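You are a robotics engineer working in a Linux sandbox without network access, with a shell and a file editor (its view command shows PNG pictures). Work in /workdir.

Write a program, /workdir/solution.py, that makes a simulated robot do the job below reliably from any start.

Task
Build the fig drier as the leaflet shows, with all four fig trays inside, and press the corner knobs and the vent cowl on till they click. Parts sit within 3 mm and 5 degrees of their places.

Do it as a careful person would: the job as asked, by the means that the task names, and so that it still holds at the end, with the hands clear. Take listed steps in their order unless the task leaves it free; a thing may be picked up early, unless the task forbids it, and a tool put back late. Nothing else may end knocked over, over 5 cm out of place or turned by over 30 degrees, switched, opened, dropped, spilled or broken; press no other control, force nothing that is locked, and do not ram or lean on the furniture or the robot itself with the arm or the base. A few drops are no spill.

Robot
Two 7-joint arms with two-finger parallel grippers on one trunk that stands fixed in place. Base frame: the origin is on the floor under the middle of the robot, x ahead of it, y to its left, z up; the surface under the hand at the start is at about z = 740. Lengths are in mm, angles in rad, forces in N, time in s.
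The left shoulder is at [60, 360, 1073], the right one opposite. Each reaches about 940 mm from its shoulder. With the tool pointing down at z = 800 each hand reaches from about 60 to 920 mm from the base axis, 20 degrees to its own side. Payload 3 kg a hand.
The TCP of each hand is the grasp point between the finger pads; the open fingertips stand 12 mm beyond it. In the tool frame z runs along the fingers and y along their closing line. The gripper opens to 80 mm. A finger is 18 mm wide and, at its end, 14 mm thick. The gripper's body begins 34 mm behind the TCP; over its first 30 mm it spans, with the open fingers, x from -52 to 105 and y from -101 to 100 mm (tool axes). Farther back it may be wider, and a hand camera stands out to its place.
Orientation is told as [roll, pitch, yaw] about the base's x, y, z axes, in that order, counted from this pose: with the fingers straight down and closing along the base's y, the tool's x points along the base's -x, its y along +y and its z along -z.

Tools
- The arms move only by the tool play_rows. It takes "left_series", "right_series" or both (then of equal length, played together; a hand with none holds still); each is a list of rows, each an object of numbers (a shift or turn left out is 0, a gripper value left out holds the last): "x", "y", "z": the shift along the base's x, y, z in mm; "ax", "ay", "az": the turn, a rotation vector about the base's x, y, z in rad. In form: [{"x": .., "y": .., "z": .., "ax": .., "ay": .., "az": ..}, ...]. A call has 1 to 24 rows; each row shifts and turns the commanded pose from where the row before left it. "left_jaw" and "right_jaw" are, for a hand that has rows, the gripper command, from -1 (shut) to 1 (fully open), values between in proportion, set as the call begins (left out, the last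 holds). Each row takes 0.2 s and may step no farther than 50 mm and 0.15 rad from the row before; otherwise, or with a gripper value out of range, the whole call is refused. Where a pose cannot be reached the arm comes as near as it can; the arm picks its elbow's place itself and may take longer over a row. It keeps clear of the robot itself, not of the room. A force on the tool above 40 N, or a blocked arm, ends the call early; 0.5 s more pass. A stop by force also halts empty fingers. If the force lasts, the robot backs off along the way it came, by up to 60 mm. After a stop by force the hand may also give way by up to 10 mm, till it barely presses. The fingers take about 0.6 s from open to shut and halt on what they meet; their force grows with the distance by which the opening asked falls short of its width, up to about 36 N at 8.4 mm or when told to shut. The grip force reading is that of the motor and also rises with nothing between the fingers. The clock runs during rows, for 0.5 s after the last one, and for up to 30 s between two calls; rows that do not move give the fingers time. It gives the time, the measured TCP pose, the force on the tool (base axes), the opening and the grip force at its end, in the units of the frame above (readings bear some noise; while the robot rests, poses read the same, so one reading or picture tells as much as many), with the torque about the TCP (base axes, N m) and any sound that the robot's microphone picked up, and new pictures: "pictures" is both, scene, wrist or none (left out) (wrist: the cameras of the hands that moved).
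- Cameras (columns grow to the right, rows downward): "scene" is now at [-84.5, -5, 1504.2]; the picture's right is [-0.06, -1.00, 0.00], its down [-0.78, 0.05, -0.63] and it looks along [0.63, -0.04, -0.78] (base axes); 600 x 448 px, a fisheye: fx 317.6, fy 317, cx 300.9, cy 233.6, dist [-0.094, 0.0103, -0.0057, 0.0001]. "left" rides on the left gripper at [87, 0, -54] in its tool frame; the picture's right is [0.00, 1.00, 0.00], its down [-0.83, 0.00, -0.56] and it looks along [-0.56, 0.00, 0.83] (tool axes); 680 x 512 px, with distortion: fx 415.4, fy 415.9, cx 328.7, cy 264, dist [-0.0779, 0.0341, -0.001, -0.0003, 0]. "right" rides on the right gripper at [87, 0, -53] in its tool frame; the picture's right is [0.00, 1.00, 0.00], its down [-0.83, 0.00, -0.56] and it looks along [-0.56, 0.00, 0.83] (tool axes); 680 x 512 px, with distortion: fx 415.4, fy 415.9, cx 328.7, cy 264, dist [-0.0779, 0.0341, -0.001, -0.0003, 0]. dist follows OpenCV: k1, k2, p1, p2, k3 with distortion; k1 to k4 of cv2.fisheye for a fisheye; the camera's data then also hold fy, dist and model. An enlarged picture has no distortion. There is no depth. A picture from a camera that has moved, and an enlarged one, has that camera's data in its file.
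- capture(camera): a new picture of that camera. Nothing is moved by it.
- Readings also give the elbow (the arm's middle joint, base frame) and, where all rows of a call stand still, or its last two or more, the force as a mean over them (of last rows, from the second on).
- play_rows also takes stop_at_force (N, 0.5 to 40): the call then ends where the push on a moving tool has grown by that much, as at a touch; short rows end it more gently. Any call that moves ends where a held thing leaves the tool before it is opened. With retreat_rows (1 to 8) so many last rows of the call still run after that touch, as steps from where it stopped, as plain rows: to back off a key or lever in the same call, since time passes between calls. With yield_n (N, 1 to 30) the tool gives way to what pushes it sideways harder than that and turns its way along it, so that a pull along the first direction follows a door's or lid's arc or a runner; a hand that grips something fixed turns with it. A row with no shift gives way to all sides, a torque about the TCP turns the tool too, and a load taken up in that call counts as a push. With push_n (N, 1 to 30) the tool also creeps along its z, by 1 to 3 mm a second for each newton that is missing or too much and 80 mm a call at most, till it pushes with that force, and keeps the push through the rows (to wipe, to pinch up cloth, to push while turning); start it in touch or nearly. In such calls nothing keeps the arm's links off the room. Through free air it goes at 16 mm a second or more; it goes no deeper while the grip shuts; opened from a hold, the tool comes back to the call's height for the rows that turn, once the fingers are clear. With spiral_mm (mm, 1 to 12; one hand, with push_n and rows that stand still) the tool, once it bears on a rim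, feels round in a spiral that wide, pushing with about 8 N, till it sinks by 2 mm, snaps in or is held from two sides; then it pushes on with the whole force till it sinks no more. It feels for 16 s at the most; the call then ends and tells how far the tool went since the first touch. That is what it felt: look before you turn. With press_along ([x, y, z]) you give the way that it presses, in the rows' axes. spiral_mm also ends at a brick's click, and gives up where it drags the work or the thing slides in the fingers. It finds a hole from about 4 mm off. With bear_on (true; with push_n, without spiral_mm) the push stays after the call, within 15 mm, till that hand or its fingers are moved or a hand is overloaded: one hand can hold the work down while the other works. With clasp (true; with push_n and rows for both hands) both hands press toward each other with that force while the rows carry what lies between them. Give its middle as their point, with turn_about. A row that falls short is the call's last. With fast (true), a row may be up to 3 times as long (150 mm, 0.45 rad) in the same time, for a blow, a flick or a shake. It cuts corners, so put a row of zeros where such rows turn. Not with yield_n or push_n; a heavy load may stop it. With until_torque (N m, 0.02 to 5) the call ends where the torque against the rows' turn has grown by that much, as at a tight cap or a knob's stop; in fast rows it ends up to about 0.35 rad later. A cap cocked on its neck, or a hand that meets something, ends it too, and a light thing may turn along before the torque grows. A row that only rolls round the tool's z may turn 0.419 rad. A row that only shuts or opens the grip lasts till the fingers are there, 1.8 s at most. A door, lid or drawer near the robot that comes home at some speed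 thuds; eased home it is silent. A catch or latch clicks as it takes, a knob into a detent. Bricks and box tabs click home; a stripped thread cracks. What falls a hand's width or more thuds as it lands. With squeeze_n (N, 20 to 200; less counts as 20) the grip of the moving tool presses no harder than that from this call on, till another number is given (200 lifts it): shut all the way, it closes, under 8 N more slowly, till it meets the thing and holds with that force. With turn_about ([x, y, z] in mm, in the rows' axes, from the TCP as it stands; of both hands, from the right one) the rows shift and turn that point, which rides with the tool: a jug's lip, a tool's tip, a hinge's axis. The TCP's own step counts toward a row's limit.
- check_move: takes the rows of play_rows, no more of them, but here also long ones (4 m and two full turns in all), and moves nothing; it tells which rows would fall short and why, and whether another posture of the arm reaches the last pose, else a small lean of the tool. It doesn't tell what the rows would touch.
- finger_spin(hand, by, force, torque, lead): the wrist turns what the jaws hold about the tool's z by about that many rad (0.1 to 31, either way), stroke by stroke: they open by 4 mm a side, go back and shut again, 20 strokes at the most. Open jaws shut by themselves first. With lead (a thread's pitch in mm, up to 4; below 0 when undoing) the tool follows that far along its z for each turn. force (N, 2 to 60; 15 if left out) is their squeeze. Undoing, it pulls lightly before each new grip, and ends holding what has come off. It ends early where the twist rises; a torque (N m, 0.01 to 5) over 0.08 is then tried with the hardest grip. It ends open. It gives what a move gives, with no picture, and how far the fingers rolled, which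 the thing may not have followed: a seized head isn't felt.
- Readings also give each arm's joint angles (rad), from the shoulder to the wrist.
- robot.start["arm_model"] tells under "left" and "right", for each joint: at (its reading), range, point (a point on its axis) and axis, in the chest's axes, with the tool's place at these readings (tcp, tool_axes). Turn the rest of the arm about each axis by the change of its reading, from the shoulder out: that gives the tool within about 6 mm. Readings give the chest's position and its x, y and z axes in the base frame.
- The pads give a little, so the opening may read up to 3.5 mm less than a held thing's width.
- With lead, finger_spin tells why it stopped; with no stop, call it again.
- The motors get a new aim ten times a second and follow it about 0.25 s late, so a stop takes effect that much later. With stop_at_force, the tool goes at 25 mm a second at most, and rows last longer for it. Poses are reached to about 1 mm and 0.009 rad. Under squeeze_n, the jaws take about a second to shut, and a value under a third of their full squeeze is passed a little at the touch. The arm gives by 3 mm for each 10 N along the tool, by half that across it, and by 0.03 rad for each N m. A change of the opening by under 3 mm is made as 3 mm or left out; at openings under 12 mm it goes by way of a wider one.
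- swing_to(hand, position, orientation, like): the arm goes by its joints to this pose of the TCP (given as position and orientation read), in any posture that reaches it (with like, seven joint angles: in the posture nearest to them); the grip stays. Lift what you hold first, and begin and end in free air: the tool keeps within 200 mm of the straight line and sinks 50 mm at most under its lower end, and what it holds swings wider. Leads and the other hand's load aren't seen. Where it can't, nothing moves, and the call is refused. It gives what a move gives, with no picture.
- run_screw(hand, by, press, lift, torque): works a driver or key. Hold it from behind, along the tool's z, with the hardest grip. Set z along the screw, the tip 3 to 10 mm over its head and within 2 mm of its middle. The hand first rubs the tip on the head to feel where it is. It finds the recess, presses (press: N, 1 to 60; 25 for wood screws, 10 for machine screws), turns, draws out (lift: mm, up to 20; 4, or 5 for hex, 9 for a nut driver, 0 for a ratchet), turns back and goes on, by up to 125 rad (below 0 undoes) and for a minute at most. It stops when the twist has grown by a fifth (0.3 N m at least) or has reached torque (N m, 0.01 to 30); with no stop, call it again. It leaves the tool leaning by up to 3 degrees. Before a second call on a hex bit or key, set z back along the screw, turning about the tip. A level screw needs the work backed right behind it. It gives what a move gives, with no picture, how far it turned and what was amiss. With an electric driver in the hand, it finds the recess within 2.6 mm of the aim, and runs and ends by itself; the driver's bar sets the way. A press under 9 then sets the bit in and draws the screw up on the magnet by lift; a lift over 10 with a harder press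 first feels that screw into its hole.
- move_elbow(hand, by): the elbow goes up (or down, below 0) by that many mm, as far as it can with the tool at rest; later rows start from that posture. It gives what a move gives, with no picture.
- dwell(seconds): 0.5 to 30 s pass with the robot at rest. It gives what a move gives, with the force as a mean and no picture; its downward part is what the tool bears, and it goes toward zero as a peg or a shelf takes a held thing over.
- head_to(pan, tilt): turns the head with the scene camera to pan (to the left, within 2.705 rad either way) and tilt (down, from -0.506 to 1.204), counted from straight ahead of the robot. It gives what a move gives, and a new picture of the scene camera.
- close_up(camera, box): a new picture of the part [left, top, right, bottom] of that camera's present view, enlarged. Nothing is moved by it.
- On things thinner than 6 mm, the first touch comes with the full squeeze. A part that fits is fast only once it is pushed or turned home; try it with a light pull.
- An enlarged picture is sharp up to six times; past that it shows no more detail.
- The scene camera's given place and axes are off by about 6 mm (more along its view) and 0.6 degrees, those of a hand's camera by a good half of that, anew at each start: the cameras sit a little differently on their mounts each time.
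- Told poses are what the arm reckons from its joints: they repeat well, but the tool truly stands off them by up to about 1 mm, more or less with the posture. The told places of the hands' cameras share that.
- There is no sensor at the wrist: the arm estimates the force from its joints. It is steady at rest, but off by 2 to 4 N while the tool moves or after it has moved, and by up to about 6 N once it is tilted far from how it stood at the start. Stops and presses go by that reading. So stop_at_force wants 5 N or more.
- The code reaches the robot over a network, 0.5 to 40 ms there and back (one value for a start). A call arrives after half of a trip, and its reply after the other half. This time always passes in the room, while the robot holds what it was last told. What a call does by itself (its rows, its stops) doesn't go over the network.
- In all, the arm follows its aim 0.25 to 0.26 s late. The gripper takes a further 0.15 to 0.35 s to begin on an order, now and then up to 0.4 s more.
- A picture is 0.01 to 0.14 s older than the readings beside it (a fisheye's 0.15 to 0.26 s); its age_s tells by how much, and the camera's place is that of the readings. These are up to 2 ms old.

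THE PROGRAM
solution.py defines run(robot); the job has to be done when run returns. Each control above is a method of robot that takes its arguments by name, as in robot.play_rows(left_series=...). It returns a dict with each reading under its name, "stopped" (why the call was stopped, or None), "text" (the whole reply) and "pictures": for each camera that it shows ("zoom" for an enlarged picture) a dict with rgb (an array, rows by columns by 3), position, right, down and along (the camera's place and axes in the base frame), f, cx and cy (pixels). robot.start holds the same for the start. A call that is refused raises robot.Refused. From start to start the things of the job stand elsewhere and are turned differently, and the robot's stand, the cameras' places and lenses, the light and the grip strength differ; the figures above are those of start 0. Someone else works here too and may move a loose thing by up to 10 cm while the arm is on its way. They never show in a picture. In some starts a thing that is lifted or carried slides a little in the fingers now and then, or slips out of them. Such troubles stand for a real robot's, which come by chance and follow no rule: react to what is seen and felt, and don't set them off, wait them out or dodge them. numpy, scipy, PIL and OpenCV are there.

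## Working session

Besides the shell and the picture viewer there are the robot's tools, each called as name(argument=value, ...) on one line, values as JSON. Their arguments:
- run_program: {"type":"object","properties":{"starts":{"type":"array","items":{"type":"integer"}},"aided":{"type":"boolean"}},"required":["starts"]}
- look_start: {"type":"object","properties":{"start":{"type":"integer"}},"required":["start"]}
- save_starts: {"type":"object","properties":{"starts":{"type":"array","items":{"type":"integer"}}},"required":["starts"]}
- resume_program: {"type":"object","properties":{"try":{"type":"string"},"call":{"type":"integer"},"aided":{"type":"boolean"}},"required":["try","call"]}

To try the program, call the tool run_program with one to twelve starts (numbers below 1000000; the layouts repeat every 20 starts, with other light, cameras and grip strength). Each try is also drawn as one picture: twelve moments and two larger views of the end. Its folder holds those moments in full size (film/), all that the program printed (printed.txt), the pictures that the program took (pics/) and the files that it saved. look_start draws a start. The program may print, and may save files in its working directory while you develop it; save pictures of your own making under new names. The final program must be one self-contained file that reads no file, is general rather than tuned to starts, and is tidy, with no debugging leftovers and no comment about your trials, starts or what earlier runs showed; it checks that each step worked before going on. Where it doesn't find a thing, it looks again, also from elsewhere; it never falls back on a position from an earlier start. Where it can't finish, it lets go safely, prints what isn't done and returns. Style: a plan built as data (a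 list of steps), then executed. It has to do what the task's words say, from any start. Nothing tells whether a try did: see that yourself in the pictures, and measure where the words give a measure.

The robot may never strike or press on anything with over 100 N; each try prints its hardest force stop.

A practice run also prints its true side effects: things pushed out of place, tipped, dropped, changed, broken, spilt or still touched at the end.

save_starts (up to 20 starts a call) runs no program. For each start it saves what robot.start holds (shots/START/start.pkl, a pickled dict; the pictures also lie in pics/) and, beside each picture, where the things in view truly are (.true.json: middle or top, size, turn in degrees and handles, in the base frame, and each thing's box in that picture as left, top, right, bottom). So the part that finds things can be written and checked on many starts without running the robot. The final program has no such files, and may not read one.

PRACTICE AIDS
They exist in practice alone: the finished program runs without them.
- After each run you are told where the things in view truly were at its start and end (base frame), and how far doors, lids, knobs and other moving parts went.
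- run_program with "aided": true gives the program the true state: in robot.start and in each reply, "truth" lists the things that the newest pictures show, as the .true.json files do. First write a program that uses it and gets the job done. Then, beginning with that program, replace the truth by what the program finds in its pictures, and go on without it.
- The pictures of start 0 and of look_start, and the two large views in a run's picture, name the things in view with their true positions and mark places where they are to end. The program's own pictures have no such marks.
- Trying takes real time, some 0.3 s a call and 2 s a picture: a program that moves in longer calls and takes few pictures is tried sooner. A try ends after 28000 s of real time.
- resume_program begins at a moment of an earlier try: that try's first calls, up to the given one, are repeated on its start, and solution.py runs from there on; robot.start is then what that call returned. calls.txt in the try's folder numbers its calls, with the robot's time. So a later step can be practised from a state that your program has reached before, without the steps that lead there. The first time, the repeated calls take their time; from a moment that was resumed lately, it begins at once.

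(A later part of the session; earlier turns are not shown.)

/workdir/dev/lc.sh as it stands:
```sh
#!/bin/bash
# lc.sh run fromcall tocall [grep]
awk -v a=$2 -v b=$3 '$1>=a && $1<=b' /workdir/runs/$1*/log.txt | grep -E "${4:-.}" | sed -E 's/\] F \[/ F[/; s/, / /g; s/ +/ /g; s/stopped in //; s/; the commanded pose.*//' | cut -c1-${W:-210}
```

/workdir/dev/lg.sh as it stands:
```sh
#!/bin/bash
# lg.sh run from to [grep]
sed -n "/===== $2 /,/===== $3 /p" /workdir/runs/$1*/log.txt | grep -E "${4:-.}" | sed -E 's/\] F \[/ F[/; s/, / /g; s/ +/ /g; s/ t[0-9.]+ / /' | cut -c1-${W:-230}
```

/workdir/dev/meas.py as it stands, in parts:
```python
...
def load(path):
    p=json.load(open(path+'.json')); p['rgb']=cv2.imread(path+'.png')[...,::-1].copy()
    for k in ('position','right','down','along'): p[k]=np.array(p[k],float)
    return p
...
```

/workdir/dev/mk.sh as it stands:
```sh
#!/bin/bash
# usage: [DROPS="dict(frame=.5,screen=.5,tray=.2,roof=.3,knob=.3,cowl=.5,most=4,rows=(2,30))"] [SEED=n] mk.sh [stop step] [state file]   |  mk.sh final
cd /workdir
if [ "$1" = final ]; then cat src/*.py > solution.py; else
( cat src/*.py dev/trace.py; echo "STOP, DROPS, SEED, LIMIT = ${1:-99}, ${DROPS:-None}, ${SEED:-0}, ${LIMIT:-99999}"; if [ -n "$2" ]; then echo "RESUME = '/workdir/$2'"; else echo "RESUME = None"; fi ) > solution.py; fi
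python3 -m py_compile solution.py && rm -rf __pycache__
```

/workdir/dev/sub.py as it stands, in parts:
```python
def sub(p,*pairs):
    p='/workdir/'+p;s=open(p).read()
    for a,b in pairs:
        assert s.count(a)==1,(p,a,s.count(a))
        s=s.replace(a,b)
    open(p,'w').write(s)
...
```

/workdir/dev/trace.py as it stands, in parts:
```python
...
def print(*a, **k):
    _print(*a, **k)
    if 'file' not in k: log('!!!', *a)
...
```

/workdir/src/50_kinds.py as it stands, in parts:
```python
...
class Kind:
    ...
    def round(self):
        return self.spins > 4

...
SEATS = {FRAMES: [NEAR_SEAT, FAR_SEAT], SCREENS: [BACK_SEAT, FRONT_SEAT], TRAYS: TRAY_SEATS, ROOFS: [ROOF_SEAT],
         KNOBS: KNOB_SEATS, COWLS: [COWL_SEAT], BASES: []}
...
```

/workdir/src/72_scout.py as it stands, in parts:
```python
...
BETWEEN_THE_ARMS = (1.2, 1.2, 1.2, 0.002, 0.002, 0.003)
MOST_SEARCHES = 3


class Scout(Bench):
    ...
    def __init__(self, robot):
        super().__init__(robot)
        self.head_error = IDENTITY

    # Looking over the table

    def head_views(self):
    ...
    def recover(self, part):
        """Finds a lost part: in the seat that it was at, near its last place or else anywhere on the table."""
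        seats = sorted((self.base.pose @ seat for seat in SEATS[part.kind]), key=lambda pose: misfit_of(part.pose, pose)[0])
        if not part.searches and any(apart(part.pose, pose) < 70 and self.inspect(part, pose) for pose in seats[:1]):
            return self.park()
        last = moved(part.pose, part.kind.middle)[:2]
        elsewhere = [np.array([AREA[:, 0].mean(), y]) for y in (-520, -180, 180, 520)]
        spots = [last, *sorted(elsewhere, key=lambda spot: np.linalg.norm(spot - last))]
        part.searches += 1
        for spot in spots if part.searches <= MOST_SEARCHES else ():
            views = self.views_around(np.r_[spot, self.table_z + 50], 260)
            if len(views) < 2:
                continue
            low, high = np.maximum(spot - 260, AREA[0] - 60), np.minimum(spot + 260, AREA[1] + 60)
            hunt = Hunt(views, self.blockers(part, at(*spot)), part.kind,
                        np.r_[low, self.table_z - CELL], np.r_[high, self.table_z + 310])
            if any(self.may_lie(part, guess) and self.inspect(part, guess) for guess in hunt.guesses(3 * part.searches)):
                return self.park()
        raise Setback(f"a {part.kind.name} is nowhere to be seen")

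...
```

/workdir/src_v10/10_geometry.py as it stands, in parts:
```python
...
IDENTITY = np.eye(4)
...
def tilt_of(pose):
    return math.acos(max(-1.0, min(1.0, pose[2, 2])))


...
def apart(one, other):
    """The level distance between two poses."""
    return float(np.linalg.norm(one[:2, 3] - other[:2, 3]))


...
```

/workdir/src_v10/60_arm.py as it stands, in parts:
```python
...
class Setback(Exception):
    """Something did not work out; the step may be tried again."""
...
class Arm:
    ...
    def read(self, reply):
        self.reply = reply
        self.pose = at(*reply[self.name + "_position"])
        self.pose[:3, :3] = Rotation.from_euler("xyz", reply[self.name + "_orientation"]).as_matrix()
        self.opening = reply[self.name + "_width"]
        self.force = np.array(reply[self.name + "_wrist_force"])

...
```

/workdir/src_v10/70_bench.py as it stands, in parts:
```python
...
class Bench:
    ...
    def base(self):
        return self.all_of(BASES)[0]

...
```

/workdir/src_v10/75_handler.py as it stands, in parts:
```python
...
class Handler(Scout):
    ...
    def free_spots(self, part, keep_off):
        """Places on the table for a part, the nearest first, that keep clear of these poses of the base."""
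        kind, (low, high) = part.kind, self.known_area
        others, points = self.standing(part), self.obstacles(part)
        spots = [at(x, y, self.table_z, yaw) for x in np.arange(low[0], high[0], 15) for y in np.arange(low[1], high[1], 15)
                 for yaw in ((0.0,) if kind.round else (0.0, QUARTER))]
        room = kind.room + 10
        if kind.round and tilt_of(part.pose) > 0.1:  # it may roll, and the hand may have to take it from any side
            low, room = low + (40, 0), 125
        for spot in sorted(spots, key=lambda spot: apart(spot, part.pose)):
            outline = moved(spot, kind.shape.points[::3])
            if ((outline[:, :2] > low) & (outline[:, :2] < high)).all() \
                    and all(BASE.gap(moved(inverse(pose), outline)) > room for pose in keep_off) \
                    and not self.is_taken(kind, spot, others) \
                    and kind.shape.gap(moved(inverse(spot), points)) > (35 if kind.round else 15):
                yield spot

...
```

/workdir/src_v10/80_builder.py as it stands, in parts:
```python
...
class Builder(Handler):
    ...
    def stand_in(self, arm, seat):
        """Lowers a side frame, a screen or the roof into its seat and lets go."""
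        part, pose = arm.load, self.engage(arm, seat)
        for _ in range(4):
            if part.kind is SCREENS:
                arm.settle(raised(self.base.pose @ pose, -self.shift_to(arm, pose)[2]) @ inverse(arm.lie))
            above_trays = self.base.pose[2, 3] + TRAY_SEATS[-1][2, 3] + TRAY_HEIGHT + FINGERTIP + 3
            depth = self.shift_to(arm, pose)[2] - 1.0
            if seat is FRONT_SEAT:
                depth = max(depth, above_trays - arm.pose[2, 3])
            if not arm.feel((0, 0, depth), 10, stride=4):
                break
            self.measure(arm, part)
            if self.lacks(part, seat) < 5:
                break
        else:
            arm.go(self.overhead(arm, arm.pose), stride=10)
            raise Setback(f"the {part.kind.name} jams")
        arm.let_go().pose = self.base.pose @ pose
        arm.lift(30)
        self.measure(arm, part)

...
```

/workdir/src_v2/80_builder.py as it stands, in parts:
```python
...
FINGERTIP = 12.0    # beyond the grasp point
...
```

```bash
cd /workdir && cat > dev/off.py <<'E'
import pickle,glob,sys,numpy as np,math
rows=[]
for d in sorted(sum((glob.glob(f'runs/{p}*') for p in sys.argv[1:]),[])):
    try: f=open(d+'/measures.pkl','rb')
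    except OSError: continue
    T=[]
    try:
        while True: T.append(pickle.load(f)['truth'])
    except Exception: pass
    out={}
    for t in T[-8:]:
        if not t: continue
        b=[x for x in t if x['name']=='drier base']
        r=[x for x in t if x['name']=='drier roof' and x['centre'][2]>900]
        if not b or not r: continue
        b=b[0]; a=math.radians(b['yaw'])
        if math.cos(a)<math.sin(a): a+=math.pi
        R=np.array([[math.cos(a),math.sin(a)],[-math.sin(a),math.cos(a)]])
        for x in t:
            if x['name']=='fig tray' and x['centre'][2]>770: out.setdefault(round((x['centre'][2]-783)/32),[]).append(R@(np.array(x['centre'][:2])-b['centre'][:2]))
    if len(out)==4:
        v=np.array([np.mean(out[k],0) for k in range(4)]); rows.append(v); print(d[5:],' '.join('(%4.1f %4.1f)'%tuple(x) for x in v))
v=np.array(rows); print('mean',v.mean(0).round(1).tolist()); print('sd',v.std(0).round(1).tolist()); print('max',np.linalg.norm(v,axis=2).max(0).round(1), (np.linalg.norm(v,axis=2)>2.4).sum(0), len(v))
E
python3 dev/off.py 057 055 044 04 03 2>&1 | tail -50; sed -n 112,160p src/20_shapes.py
```

```text
041_start47 (-1.0 -0.1) (-0.9 -1.1) ( 0.9  0.6) ( 0.8 -0.3)
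041_start48 (-0.4 -0.0) (-1.1  0.9) (-0.2 -0.0) (-0.6  1.0)
041_start49 (-1.0  2.0) (-1.0  1.0) (-1.0  1.0) (-1.1  1.0)
041_start50 ( 1.0  1.0) ( 0.7  0.3) ( 0.5  1.0) ( 1.0  1.3)
041_start51 (-1.0  0.0) ( 1.0 -0.0) ( 0.6 -0.0) ( 0.4  0.5)
043_start44 (-1.0  0.0) ( 0.5  1.0) ( 0.1  2.0) ( 2.0  0.9)
044_start52 (-1.0 -0.1) (-0.8  1.0) (-0.0  0.7) ( 1.0  0.1)
044_start52 (-1.0 -0.1) (-0.8  1.0) (-0.0  0.7) ( 1.0  0.1)
044_start53 ( 0.1  1.0) ( 0.7  1.0) (-0.2  1.4) (-1.1  1.1)
044_start53 ( 0.1  1.0) ( 0.7  1.0) (-0.2  1.4) (-1.1  1.1)
044_start54 ( 2.0 -0.0) ( 1.0 -0.0) ( 2.0 -0.0) ( 1.4 -0.0)
044_start54 ( 2.0 -0.0) ( 1.0 -0.0) ( 2.0 -0.0) ( 1.4 -0.0)
044_start55 (-1.0  0.3) ( 0.0  0.2) (-0.7  0.0) ( 0.0  0.2)
044_start55 (-1.0  0.3) ( 0.0  0.2) (-0.7  0.0) ( 0.0  0.2)
044_start56 (-1.1 -0.9) ( 0.0  0.0) (-0.1  0.0) (-0.7  1.1)
044_start56 (-1.1 -0.9) ( 0.0  0.0) (-0.1  0.0) (-0.7  1.1)
044_start57 (-1.0  1.0) (-1.2  1.0) (-1.4  0.6) (-0.4  1.0)
044_start57 (-1.0  1.0) (-1.2  1.0) (-1.4  0.6) (-0.4  1.0)
044_start58 ( 1.5 -0.0) ( 1.5 -0.0) ( 1.0 -0.0) ( 0.2 -0.0)
044_start58 ( 1.5 -0.0) ( 1.5 -0.0) ( 1.0 -0.0) ( 0.2 -0.0)
044_start59 (-0.9 -0.2) ( 0.4  1.1) ( 0.0  0.0) ( 0.1  0.0)
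044_start59 (-0.9 -0.2) ( 0.4  1.1) ( 0.0  0.0) ( 0.1  0.0)
044_start60 ( 0.1  1.0) (-0.9  1.1) (-1.0  0.1) ( 0.0  0.0)
044_start60 ( 0.1  1.0) (-0.9  1.1) (-1.0  0.1) ( 0.0  0.0)
044_start62 (-1.0  0.0) (-1.4 -1.0) (-1.0  0.0) ( 0.0  0.0)
044_start62 (-1.0  0.0) (-1.4 -1.0) (-1.0  0.0) ( 0.0  0.0)
044_start63 ( 2.0  1.0) ( 2.0  1.0) (-0.4 -0.0) ( 1.6  0.3)
044_start63 ( 2.0  1.0) ( 2.0  1.0) (-0.4 -0.0) ( 1.6  0.3)
046_start65 (-1.5 -0.2) (-1.5 -0.2) (-1.5 -0.2) (-1.5 -0.2)
046_start67 ( 0.1 -0.7) ( 0.0  0.0) ( 0.0  0.0) (-0.0 -1.0)
046_start69 ( 0.0  0.0) (-0.1  0.0) ( 0.9  0.0) (-0.6 -1.0)
046_start70 ( 2.0  0.1) ( 1.1 -0.9) ( 1.9  0.1) ( 0.8 -0.2)
046_start71 ( 0.0  0.0) (-0.0 -1.0) ( 1.0 -0.0) ( 0.0  0.0)
055_start80 ( 2.1  1.8) ( 1.0 -0.1) ( 1.0 -0.1) ( 1.0  0.1)
055_start90 ( 1.0  0.2) ( 1.0  0.1) ( 1.0  0.1) ( 1.2 -2.9)
057_start81 ( 1.0  0.0) ( 0.0  0.0) ( 0.0  0.0) (-1.0  0.0)
057_start82 ( 0.5 -0.0) (-1.0 -0.5) (-1.5  0.1) (-1.9  0.1)
057_start83 ( 0.0  0.0) (-0.0  1.0) (-0.0  1.0) (-0.6  1.0)
057_start84 ( 0.0  2.0) ( 0.9  1.0) ( 0.9  1.0) ( 1.5 -0.0)
057_start85 (-1.1  0.9) ( 0.0  1.0) ( 1.0  0.1) (-0.7 -0.1)
057_start86 (-2.0  1.0) (-2.0  2.0) (-1.4  1.0) (-0.9  1.0)
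057_start87 ( 2.0  0.2) ( 1.2  0.1) (-0.1  1.0) ( 1.0  0.2)
057_start88 (-1.0 -0.1) (-1.0 -0.1) ( 0.5  0.5) ( 1.2  0.1)
057_start89 ( 0.0  0.0) ( 1.9  0.0) ( 1.0  0.3) ( 2.0 -2.0)
057_start90 ( 1.0  0.3) ( 1.0  0.1) (-0.1  1.0) ( 0.9  1.1)
057_start91 ( 0.1  1.5) ( 0.0  1.0) ( 1.0 -0.0) (-0.8  1.0)
057_start92 (-1.0  2.0) (-1.0  2.0) (-1.0  1.0) (-0.5  1.0)
mean [[-0.1, 0.5], [0.0, 0.4], [-0.0, 0.4], [0.1, 0.3]]
sd [[1.1, 1.2], [1.0, 1.2], [0.9, 1.2], [0.9, 1.3]]
max [3.6 3.6 3.6 3.6] [11  6  8 10] 85

# Every part has its origin in the middle of the face that it stands on. The drier is as wide as
# the base's x and opens along its y. A side frame's x points into the drier.
POST_X, POST_Y = 84.0, 68.0
GROOVE_Y = 67.1
RUNNER_TOPS = (16.0, 48.0, 80.0, 112.0)
BASE_HEIGHT, FRAME_HEIGHT, SCREEN_HEIGHT, TRAY_HEIGHT, ROOF_HEIGHT = 18.0, 141.7, 140.0, 18.0, 8.0
PEG_BELOW, PEG_ABOVE = 14.0, 18.2
TRAY_DEPTH, TRAY_WALL = 121.0, 7.0
COLLAR_TOP, SPIGOT = 24.0, 10.0
FIGS = [(0.0, 0.0)] + [(x, y) for x in (42.0, -42.0) for y in (34.0, 0.0, -34.0)]

BASE = Shape(boxes=[box(-108, 108, -90, 90, 0, BASE_HEIGHT), box(-60, 60, -52, 52, 17, 18.4)],
             rings=[(x, y, BASE_HEIGHT, 4.85) for x, y in both(POST_X, POST_Y)])
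FRAME = Shape(
    boxes=[box(-8, 8, -56, 56, 128, FRAME_HEIGHT)]
    + [box(x0, x1, side * y0, side * y1, 0, FRAME_HEIGHT) for side in (1, -1)
       for x0, x1, y0, y1 in ((-8, 6, 56, 80), (6, 12, 56, 62.4), (6, 12, 71.8, 80))]
    + [box(12, 21, -60, 60, top - 6, top - 0.2) for top in RUNNER_TOPS]
    + [box(-2, 12, -56, 56, top - 6, top + 5.6) for top in RUNNER_TOPS],
    rods=[(0, y, z0, z1, 4.5) for y in (POST_Y, -POST_Y)
          for z0, z1 in ((FRAME_HEIGHT, FRAME_HEIGHT + PEG_ABOVE - 3), (3 - PEG_BELOW, 0))],
    rings=[(0, y, FRAME_HEIGHT + PEG_ABOVE, 2.95) for y in (POST_Y, -POST_Y)],
    meshes=[box(-3, -2, -56, 56, 0, 128)], step=5.0)
SCREEN = Shape(boxes=[box(-4, 4, side * 64, side * 77, 0, SCREEN_HEIGHT) for side in (1, -1)]
               + [box(-4, 4, -64, 64, z, z + 13) for z in (0, SCREEN_HEIGHT - 13)],
               meshes=[box(-0.5, 0.5, -64, 64, 13, SCREEN_HEIGHT - 13)], step=3.0)
TRAY = Shape(boxes=[box(side * 63, side * 70, -60.5, 60.5, 0, TRAY_HEIGHT) for side in (1, -1)]
             + [box(-63, 63, side * 53.5, side * 60.5, 0, TRAY_HEIGHT) for side in (1, -1)],
             rings=[(x, y, 15.6, 16.0) for x, y in FIGS], meshes=[box(-63, 63, -53.5, 53.5, 0, 1)])
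ROOF = Shape(boxes=[box(-100, 100, -83, 83, 0, ROOF_HEIGHT)], rods=[(0, 0, ROOF_HEIGHT, COLLAR_TOP, 18.0)],
             rings=[(x, y, ROOF_HEIGHT, 5.25) for x, y in both(POST_X, POST_Y)]
             + [(0, 0, COLLAR_TOP, 18.0), (0, 0, COLLAR_TOP, 13.0)])
KNOB = Shape(rods=[(0, 0, 0, 15.7, 10.85), (0, 0, 15.7, 19.8, 6.4)],
             rings=[(0, 0, 0, 10.85), (0, 0, 0, 4.85), (0, 0, 15.7, 10.85), (0, 0, 19.8, 6.5)])
COWL = Shape(rods=[(0, 0, 0, 10, 12.0), (0, 0, 10, 23.4, 17.5), (0, 0, 23.4, 26.7, 21.0), (0, 0, 31, 35, 3.0)],
             rings=[(0, 0, 0, 12.0), (0, 0, 10, 17.5), (0, 0, 23.4, 21.0), (0, 0, 26.7, 21.0)])
RACK = Shape(boxes=[box(-105, 101, -89, 89, 0, 22)])
SLOTTED_RACK = Shape(meshes=[box(x0, x1, -89, 89, 0, 22) for x0, x1 in ((-105, -30), (-20, 20), (30, 101))])
FRAMES_IN_RACK = (at(-85.5, 0, 22), at(75.5, 0, 22, math.pi))
SCREENS_IN_RACK = (at(-25, 0, 5), at(25, 0, 5))
FULL_RACK = Shape.joined([(RACK, IDENTITY)] + [(FRAME, pose) for pose in FRAMES_IN_RACK]
                         + [(SCREEN, pose) for pose in SCREENS_IN_RACK])
WHOLE_DRIER = Shape(meshes=[box(-104, 104, -87, 87, 0, 188)])
TABLE = Shape(boxes=[box(0, 700, -650, 650, -30, 0)], step=8.0)
FINGERTIP = 12.0    # beyond the grasp point
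FINGER_BACK = 55.5  # from the grasp point to the back of a fully open finger
```

```bash
cd /workdir && python3 dev/off.py 05 04 03 2>&1 | python3 -c "
import sys,re,math
for l in sys.stdin:
    v=[float(x) for x in re.findall(r'-?\d+\.\d',l)]
    if '_start' in l and max(math.hypot(v[i],v[i+1]) for i in range(0,8,2))>2.3: print(l.strip())
"; for s in 86 92; do W=230 dev/lg.sh 057_start$s 10 14 | grep -E "adj push|=====" | sed -E 's/q [0-9. ]+\[[^]]*\] //' | cut -c1-200; done
```

```text
033_start10 (-0.4 -1.0) (-0.8 -1.8) ( 0.1 -1.2) (-1.7 -3.2)
033_start12 ( 1.9  2.1) (-0.1  2.0) ( 0.9  2.0) ( 0.9  1.1)
033_start15 (-1.0  2.8) ( 0.1  2.0) (-1.5  1.8) (-1.5  2.5)
033_start16 ( 1.9 -1.4) ( 0.9 -1.1) ( 0.8 -2.1) ( 1.1 -2.1)
036_start20 ( 1.6 -3.2) (-0.1 -3.0) ( 0.7 -2.1) ( 0.5 -3.1)
036_start23 ( 0.5 -2.5) ( 1.0 -3.5) (-0.2 -3.5) ( 1.0 -2.5)
036_start25 (-1.3  2.9) (-1.3  2.9) ( 0.6  2.6) (-0.1  2.0)
036_start32 (-0.0  1.0) (-0.1  2.0) ( 1.7  2.1) ( 0.9  2.8)
037_start25 ( 0.3  2.7) ( 1.6  3.2) ( 1.5  3.3) (-1.3  3.3)
037_start32 (-1.1  2.7) (-0.0  1.0) (-1.0  1.0) ( 0.2  2.0)
037_start33 (-0.8  2.4) (-0.9  2.1) ( 0.2  2.4) (-0.7  2.9)
037_start34 ( 0.0 -3.0) (-1.0 -2.0) (-1.0 -2.8) ( 0.9 -3.0)
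037_start37 ( 0.1 -1.0) ( 1.9  1.2) ( 1.4  2.2) (-0.2  2.0)
037_start38 (-0.9 -2.0) (-0.9 -2.0) (-1.9 -3.1) ( 0.1 -2.0)
037_start39 (-0.3  3.0) ( 0.7  3.1) ( 0.4  3.0) (-0.5  2.0)
055_start80 ( 2.1  1.8) ( 1.0 -0.1) ( 1.0 -0.1) ( 1.0  0.1)
055_start90 ( 1.0  0.2) ( 1.0  0.1) ( 1.0  0.1) ( 1.2 -2.9)
057_start86 (-2.0  1.0) (-2.0  2.0) (-1.4  1.0) (-0.9  1.0)
057_start89 ( 0.0  0.0) ( 1.9  0.0) ( 1.0  0.3) ( 2.0 -2.0)
169 ===== 10 slide fig tray 1 in 518s 383MB
207 adj push_tray TRAY n1 [0.7 -0.3 -0.1 0.2 0.1 0.0] at [604.6 93.0 775.4 0.2 0.3 89.5] rel [0.7 2.5 33.9 0.2 0.1 0.0] true [603.0 93.0] z774.0 yaw-90.0 tilt0
210 adj push_tray TRAY n1 [0.5 -0.1 0.1 0.2 0.0 -0.2] at [607.7 93.0 776.0 0.3 0.4 89.3] rel [0.5 -0.7 34.1 0.2 0.0 -0.2] true [606.0 94.0] z774.0 yaw-91.0 tilt0
211 ===== 11 slide fig tray 2 in 571s 383MB
245 adj push_tray TRAY n1 [1.6 0.2 0.2 0.2 0.0 -0.4] at [603.5 93.9 807.5 0.3 0.4 89.1] rel [1.6 3.7 66.2 0.2 0.0 -0.4] true [602.0 94.0] z806.0 yaw90.0 tilt0
248 adj push_tray TRAY n1 [1.5 -0.3 -0.0 0.2 0.1 -0.2] at [607.7 93.8 807.5 0.4 0.4 89.3] rel [1.5 -0.5 66.0 0.2 0.1 -0.2] true [606.0 94.0] z806.0 yaw90.0 tilt0
249 ===== 12 slide fig tray 3 in 628s 383MB
280 adj push_tray TRAY n1 [0.9 -0.1 -0.2 0.2 0.0 0.0] at [603.7 93.4 839.1 0.2 0.2 89.6] rel [0.9 3.2 97.8 0.2 0.0 0.0] true [602.0 93.0] z838.0 yaw90.0 tilt0
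283 adj push_tray TRAY n1 [0.8 0.1 -0.1 0.3 -0.0 0.0] at [607.6 93.2 839.7 0.5 0.3 89.6] rel [0.8 -0.5 97.9 0.3 -0.0 0.0] true [606.0 93.0] z838.0 yaw90.0 tilt0
284 ===== 13 slide fig tray 4 in 689s 383MB
321 adj push_tray TRAY n1 [0.2 -0.0 -0.1 0.1 -0.1 0.0] at [605.4 92.5 871.5 0.4 0.1 89.6] rel [0.2 2.0 129.9 0.1 -0.1 0.0] true [604.0 93.0] z870.0 yaw-90.0 tilt0
324 adj push_tray TRAY n1 [0.4 -0.7 -0.4 -0.0 0.0 0.2] at [607.4 93.0 870.6 0.2 0.0 89.7] rel [0.4 -0.3 129.6 -0.0 0.0 0.2] true [606.0 93.0] z870.0 yaw-90.0 tilt0
325 ===== 14 slide the front screen down 766s 383MB
238 ===== 10 slide fig tray 1 in 624s 381MB
284 adj push_tray TRAY n1 [0.9 -1.0 0.1 0.1 0.0 -0.2] at [623.5 26.8 774.6 0.1 0.1 88.5] rel [0.9 3.3 34.1 0.1 0.0 -0.2] true [622.0 28.0] z774.0 yaw-91.0 tilt0
287 adj push_tray TRAY n1 [0.1 0.0 0.1 0.0 -0.0 -0.2] at [625.7 26.8 775.4 0.1 0.0 88.6] rel [0.1 0.7 34.1 0.0 -0.0 -0.2] true [625.0 28.0] z774.0 yaw-91.0 tilt0
290 adj push_tray TRAY n1 [-0.6 0.6 -0.0 0.1 0.0 0.2] at [627.7 26.2 775.4 0.1 0.1 88.9] rel [-0.6 -1.1 34.0 0.1 0.0 0.2] true [627.0 28.0] z774.0 yaw-91.0 tilt0
291 ===== 11 slide fig tray 2 in 722s 381MB
323 adj push_tray TRAY n1 [1.3 -0.8 -0.1 0.0 0.1 0.2] at [624.2 28.0 807.0 0.0 0.2 89.0] rel [1.3 2.5 65.9 0.0 0.1 0.2] true [623.0 28.0] z806.0 yaw89.0 tilt0
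326 adj push_tray TRAY n3 [0.7 0.3 -0.1 0.1 -0.0 -0.7] at [626.0 27.5 806.9 0.2 0.1 88.0] rel [0.7 0.7 65.9 0.1 -0.0 -0.7] true [625.0 28.0] z806.0 yaw89.0 tilt0
329 adj push_tray TRAY n1 [0.4 -0.1 0.1 0.1 -0.0 -0.2] at [628.0 27.2 807.8 0.3 0.2 88.6] rel [0.4 -1.5 66.1 0.1 -0.0 -0.2] true [627.0 27.0] z806.0 yaw89.0 tilt0
330 ===== 12 slide fig tray 3 in 819s 381MB
361 adj push_tray TRAY n1 [1.1 -0.2 -0.1 0.1 0.0 0.1] at [624.0 28.0 838.9 0.2 0.3 88.9] rel [1.1 2.7 97.9 0.1 0.0 0.1] true [623.0 28.0] z838.0 yaw89.0 tilt0
364 adj push_tray TRAY n1 [1.4 0.3 0.1 -0.0 0.1 0.0] at [627.0 28.1 839.2 0.1 0.2 88.8] rel [1.4 -0.2 98.1 -0.0 0.1 0.0] true [626.0 28.0] z838.0 yaw89.0 tilt0
365 ===== 13 slide fig tray 4 in 914s 381MB
397 adj push_tray TRAY n1 [0.1 -0.1 -0.1 0.0 -0.0 -0.1] at [624.2 26.8 871.2 0.2 0.1 88.6] rel [0.1 2.7 129.9 0.0 -0.0 -0.1] true [623.0 27.0] z870.0 yaw-91.0 tilt0
400 adj push_tray TRAY n1 [0.1 -0.2 -0.1 -0.1 -0.0 -0.3] at [627.0 26.7 871.2 0.1 0.0 88.6] rel [0.1 -0.2 129.9 -0.1 -0.0 -0.3] true [626.0 27.0] z870.0 yaw-91.0 tilt0
401 ===== 14 slide the front screen down 1001s 381MB
```

```bash
cd /workdir && W=230 dev/lc.sh 057_start84 549 570 | cut -c1-210
```

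```text
549 cross<withdraw r t771.4 14 [-483. 5.3 29.2] -> [329.2 -620.7 1047.8] [0.002 -0.002 -0.009 F[-1.3 -1.6 -0.4] w 79.6 
550 cross<withdraw l t775.5 14 [-186.4 410.5 -163.1] -> [331.0 619.6 1050.3] [0.0 0.003 -0.003 F[-0.3 1.9 -0.6] w 79.7 
551 set_jaws<pick r t777.4 2 [0. 0. 0.] -> [329.7 -620.3 1049.2] [0.002 0.002 -0.007 F[-1.0 -1.4 0.2] w 35.9 
552 cross<withdraw l t781.5 14 [ 184.8 -409.1 160.4] -> [514.8 210.8 1210.2] [0.0 -0.452 -0.998 F[-0.4 1.9 1.3] w 79.7 
553 cross<travel r t785.6 18 [560.6 92.6 -70.2] -> [890.6 -528.6 979.3] [-0.003 -0.499 0.0 F[-1.2 -1.9 -0.4] w 35.9 
554 cross<travel r t787.2 5 [ -0.3 0.9 -189. ] -> [890.6 -526.6 790.4] [-0.003 -0.499 0.003 F[-1.6 -1.6 -0.7] w 35.9 
554 grip right corner knob rough tilt 0.50
555 fit sight<close_on KNOB q=0.78 [899.8 -520.4 750.2 61.6 65.9 -10.9] d [-0.3 -1.2 -0.7 -0.2 -0.3 0.0] true [906.0 -529.0] z738.0 yaw-140.0 tilt90
556 settle<close_on r t788.0 1 [ 2.6 -1.2 -8.4] -> [892.9 -528.7 781.9] [-0.001 -0.506 0.0 F[0.6 -1.4 -1.5] w 35.9 
557 settle<close_on r t788.7 1 [0. 1. 0.] -> [892.6 -527.7 781.9] [-0.001 -0.506 0.002 F[0.1 -1.9 -1.1] w 35.9 
558 settle<close_on r t789.4 1 [1. 0. 0.] -> [893.6 -527.7 781.9] [-0.001 -0.506 0.002 F[-1.3 -0.8 -0.4] w 35.9 
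559 feel<close_on r t791.4 7 [ 12.5 -0.1 -22.8] -> [906.1 -527.5 758.9] [-0.001 -0.506 0.002 F[-2.6 -0.7 0.7] w 35.9 
560 set_jaws<grasp r t792.7 2 [0. 0. 0.] -> [906.1 -527.4 758.8] [-0.001 -0.506 0.002 F[-2.2 -0.8 1.0] w 24.8 
561 pick<shift r t793.8 3 [ 0. 0. 30.] -> [905.8 -527.3 788.5] [-0.002 -0.504 0.001 F[-1.2 -1.4 -1.4] w 24.8 
562 cross<travel r t795.1 4 [-11.3 0.4 16.6] -> [894.6 -528.1 805.2] [-0.002 -0.504 -0.26 F[-0.5 -0.8 -0.4] w 24.8 
563 cross<travel r t795.8 1 [ -0.1 1.2 -20.1] -> [895.2 -525.8 785.9] [-0.002 -0.497 -0.258 F[-2.6 -2.5 -0.7] w 24.8 
564 adj fit_load KNOB n1 q 0.74 [-0.4 -0.0 1.5 -0.1 -0.8 -0.0] at [890.4 -516.8 778.0 70.1 57.4 -22.3] true [895.0 -527.0] z766.0 yaw-156.0 tilt90
565 settle<put_down r t796.6 1 [ 0.3 -1.3 -7. ] -> [895.4 -527.2 778.3] [0.003 -0.485 -0.262 F[-1.2 -2.8 -1.0] w 24.8 
566 feel<put_down r t799.3 11 [ 0. 0. -22.] -> [895.3 -527.2 757.8] [0.003 -0.487 -0.262 F[-1.2 -0.2 2.0] w 24.8 
567 set_jaws<let_go r t800.3 2 [0. 0. 0.] -> [894.8 -526.7 755.3] [0.003 -0.487 -0.271 F[-1.2 -0.9 0.3] w 35.9 STOP row 2 (right hand): the force on the tool passed its limit at 40 N (the readings are from afte
568 put_down<shift r t801.6 4 [-15.8 4.3 30.9] -> [878.5 -522.5 785.3] [0.003 -0.487 -0.271 F[-1.9 -2.0 -0.6] w 35.9 
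569 set_jaws<views_around r t803.1 2 [0. 0. 0.] -> [878.5 -522.6 785.7] [0.003 -0.487 -0.271 F[-1.6 -1.7 -1.3] w 80.1 
570 cross<travel r t806.3 13 [-59.6 98.8 277.2] -> [818.9 -424.1 1063.0] [-0.002 -0.197 -0.953 F[-0.1 -0.7 0.1] w 80.1 
```

```bash
cd /workdir && cp -r src src_v11 && python3 - <<'E'
exec(open('dev/sub.py').read())
sub('src/75_handler.py',
("""        room = kind.room + 10
        if kind.round and tilt_of(part.pose) > 0.1:  # it may roll, and the hand may have to take it from any side
            low, room = low + (40, 0), 125
        for spot in sorted(spots, key=lambda spot: apart(spot, part.pose)):
""","""        room, slack = kind.room + 10, -math.inf
        if kind.round and tilt_of(part.pose) > 0.1:  # it may roll, and the hand may have to take it from any side
            low, room, slack = low + (40, 0), 125, 110
        for spot in sorted(spots, key=lambda spot: apart(spot, part.pose)
                           + 5 * max(0.0, min(slack - arm.slack(spot) for arm in self.arms))):
"""))
sub('src/80_builder.py',("TRAY_HEIGHT + FINGERTIP + 3\n","TRAY_HEIGHT + FINGERTIP + 7\n"))
sub('src/72_scout.py',
("MOST_SEARCHES = 3\n","MOST_SEARCHES, MOST_LOSSES = 3, 25  # for one part in a row, and in the whole job\n"),
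("        self.head_error = IDENTITY\n\n","        self.head_error = IDENTITY\n        self.losses = 0\n\n"),
("""        seats = sorted((self.base.pose @ seat for seat in SEATS[part.kind])""","""        self.losses += 1
        if self.losses > MOST_LOSSES:
            raise Setback(f"the {part.kind.name} keeps getting lost")
        seats = sorted((self.base.pose @ seat for seat in SEATS[part.kind])"""))
E
sed -n 120,150p dev/kin.py; (timeout 500 python3 dev/kin.py 100:118 0.4 > /tmp/k1.txt 2>&1 &) ; (timeout 500 python3 dev/kin.py 118:136 0.4 > /tmp/k2.txt 2>&1 &) ; LIMIT=1300 dev/mk.sh 99
```

```text
    W.b=b=make(s); loose=[p for p in b.parts if p.kind.marks and p.kind is not RACKS]
    W.moved=loose[W.rng.integers(len(loose))] if s>=20 and W.rng.random()<.6 else None
    t=time.time(); first=drawmap(b,title=str(s)); res='ok'
    for n,(name,action,*args) in list(enumerate(PLAN))[4:]:
        verbose and print(n,name,'%.0fs'%(time.time()-t)); seen=collections.Counter()
        for _ in range(TRIES):
            try: action(b,*args); break
            except Setback as e:
                seen[str(e)]+=1; note(f"{n}: {e}")
                if str(e)!='slip' and seen[str(e)]>1: res=f'FAIL {n}: {e}'; break
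            except Exception: res='CRASH '+traceback.format_exc()[-500:]; break
        else: res=f'FAIL {n} tries'
        if res!='ok': break
    print(s,res,'%.0fs'%(time.time()-t),'grips',W.grips,[l for l in W.log if 'slip' not in l][-3:] if res!='ok' else '',sorted(W.hits)[:3] or '',flush=True)
    if res!='ok': os.makedirs('/tmp/kin',exist_ok=True); cv2.imwrite(f'/tmp/kin/{s}.png',np.hstack([first,drawmap(b,title=res[:60])]))
    return b
import os
_o=outline
def outline(kind,pose): return np.c_[hull(kind,pose),np.zeros(len(hull(kind,pose)))]
if __name__=='__main__':
    a=sys.argv; S=[int(x) for x in a[1].split(',') if x] if ',' in a[1] else range(*map(int,a[1].split(':')))
    for s in S: trial(s,float(a[2]) if len(a)>2 else 0.,len(a)>3)
```

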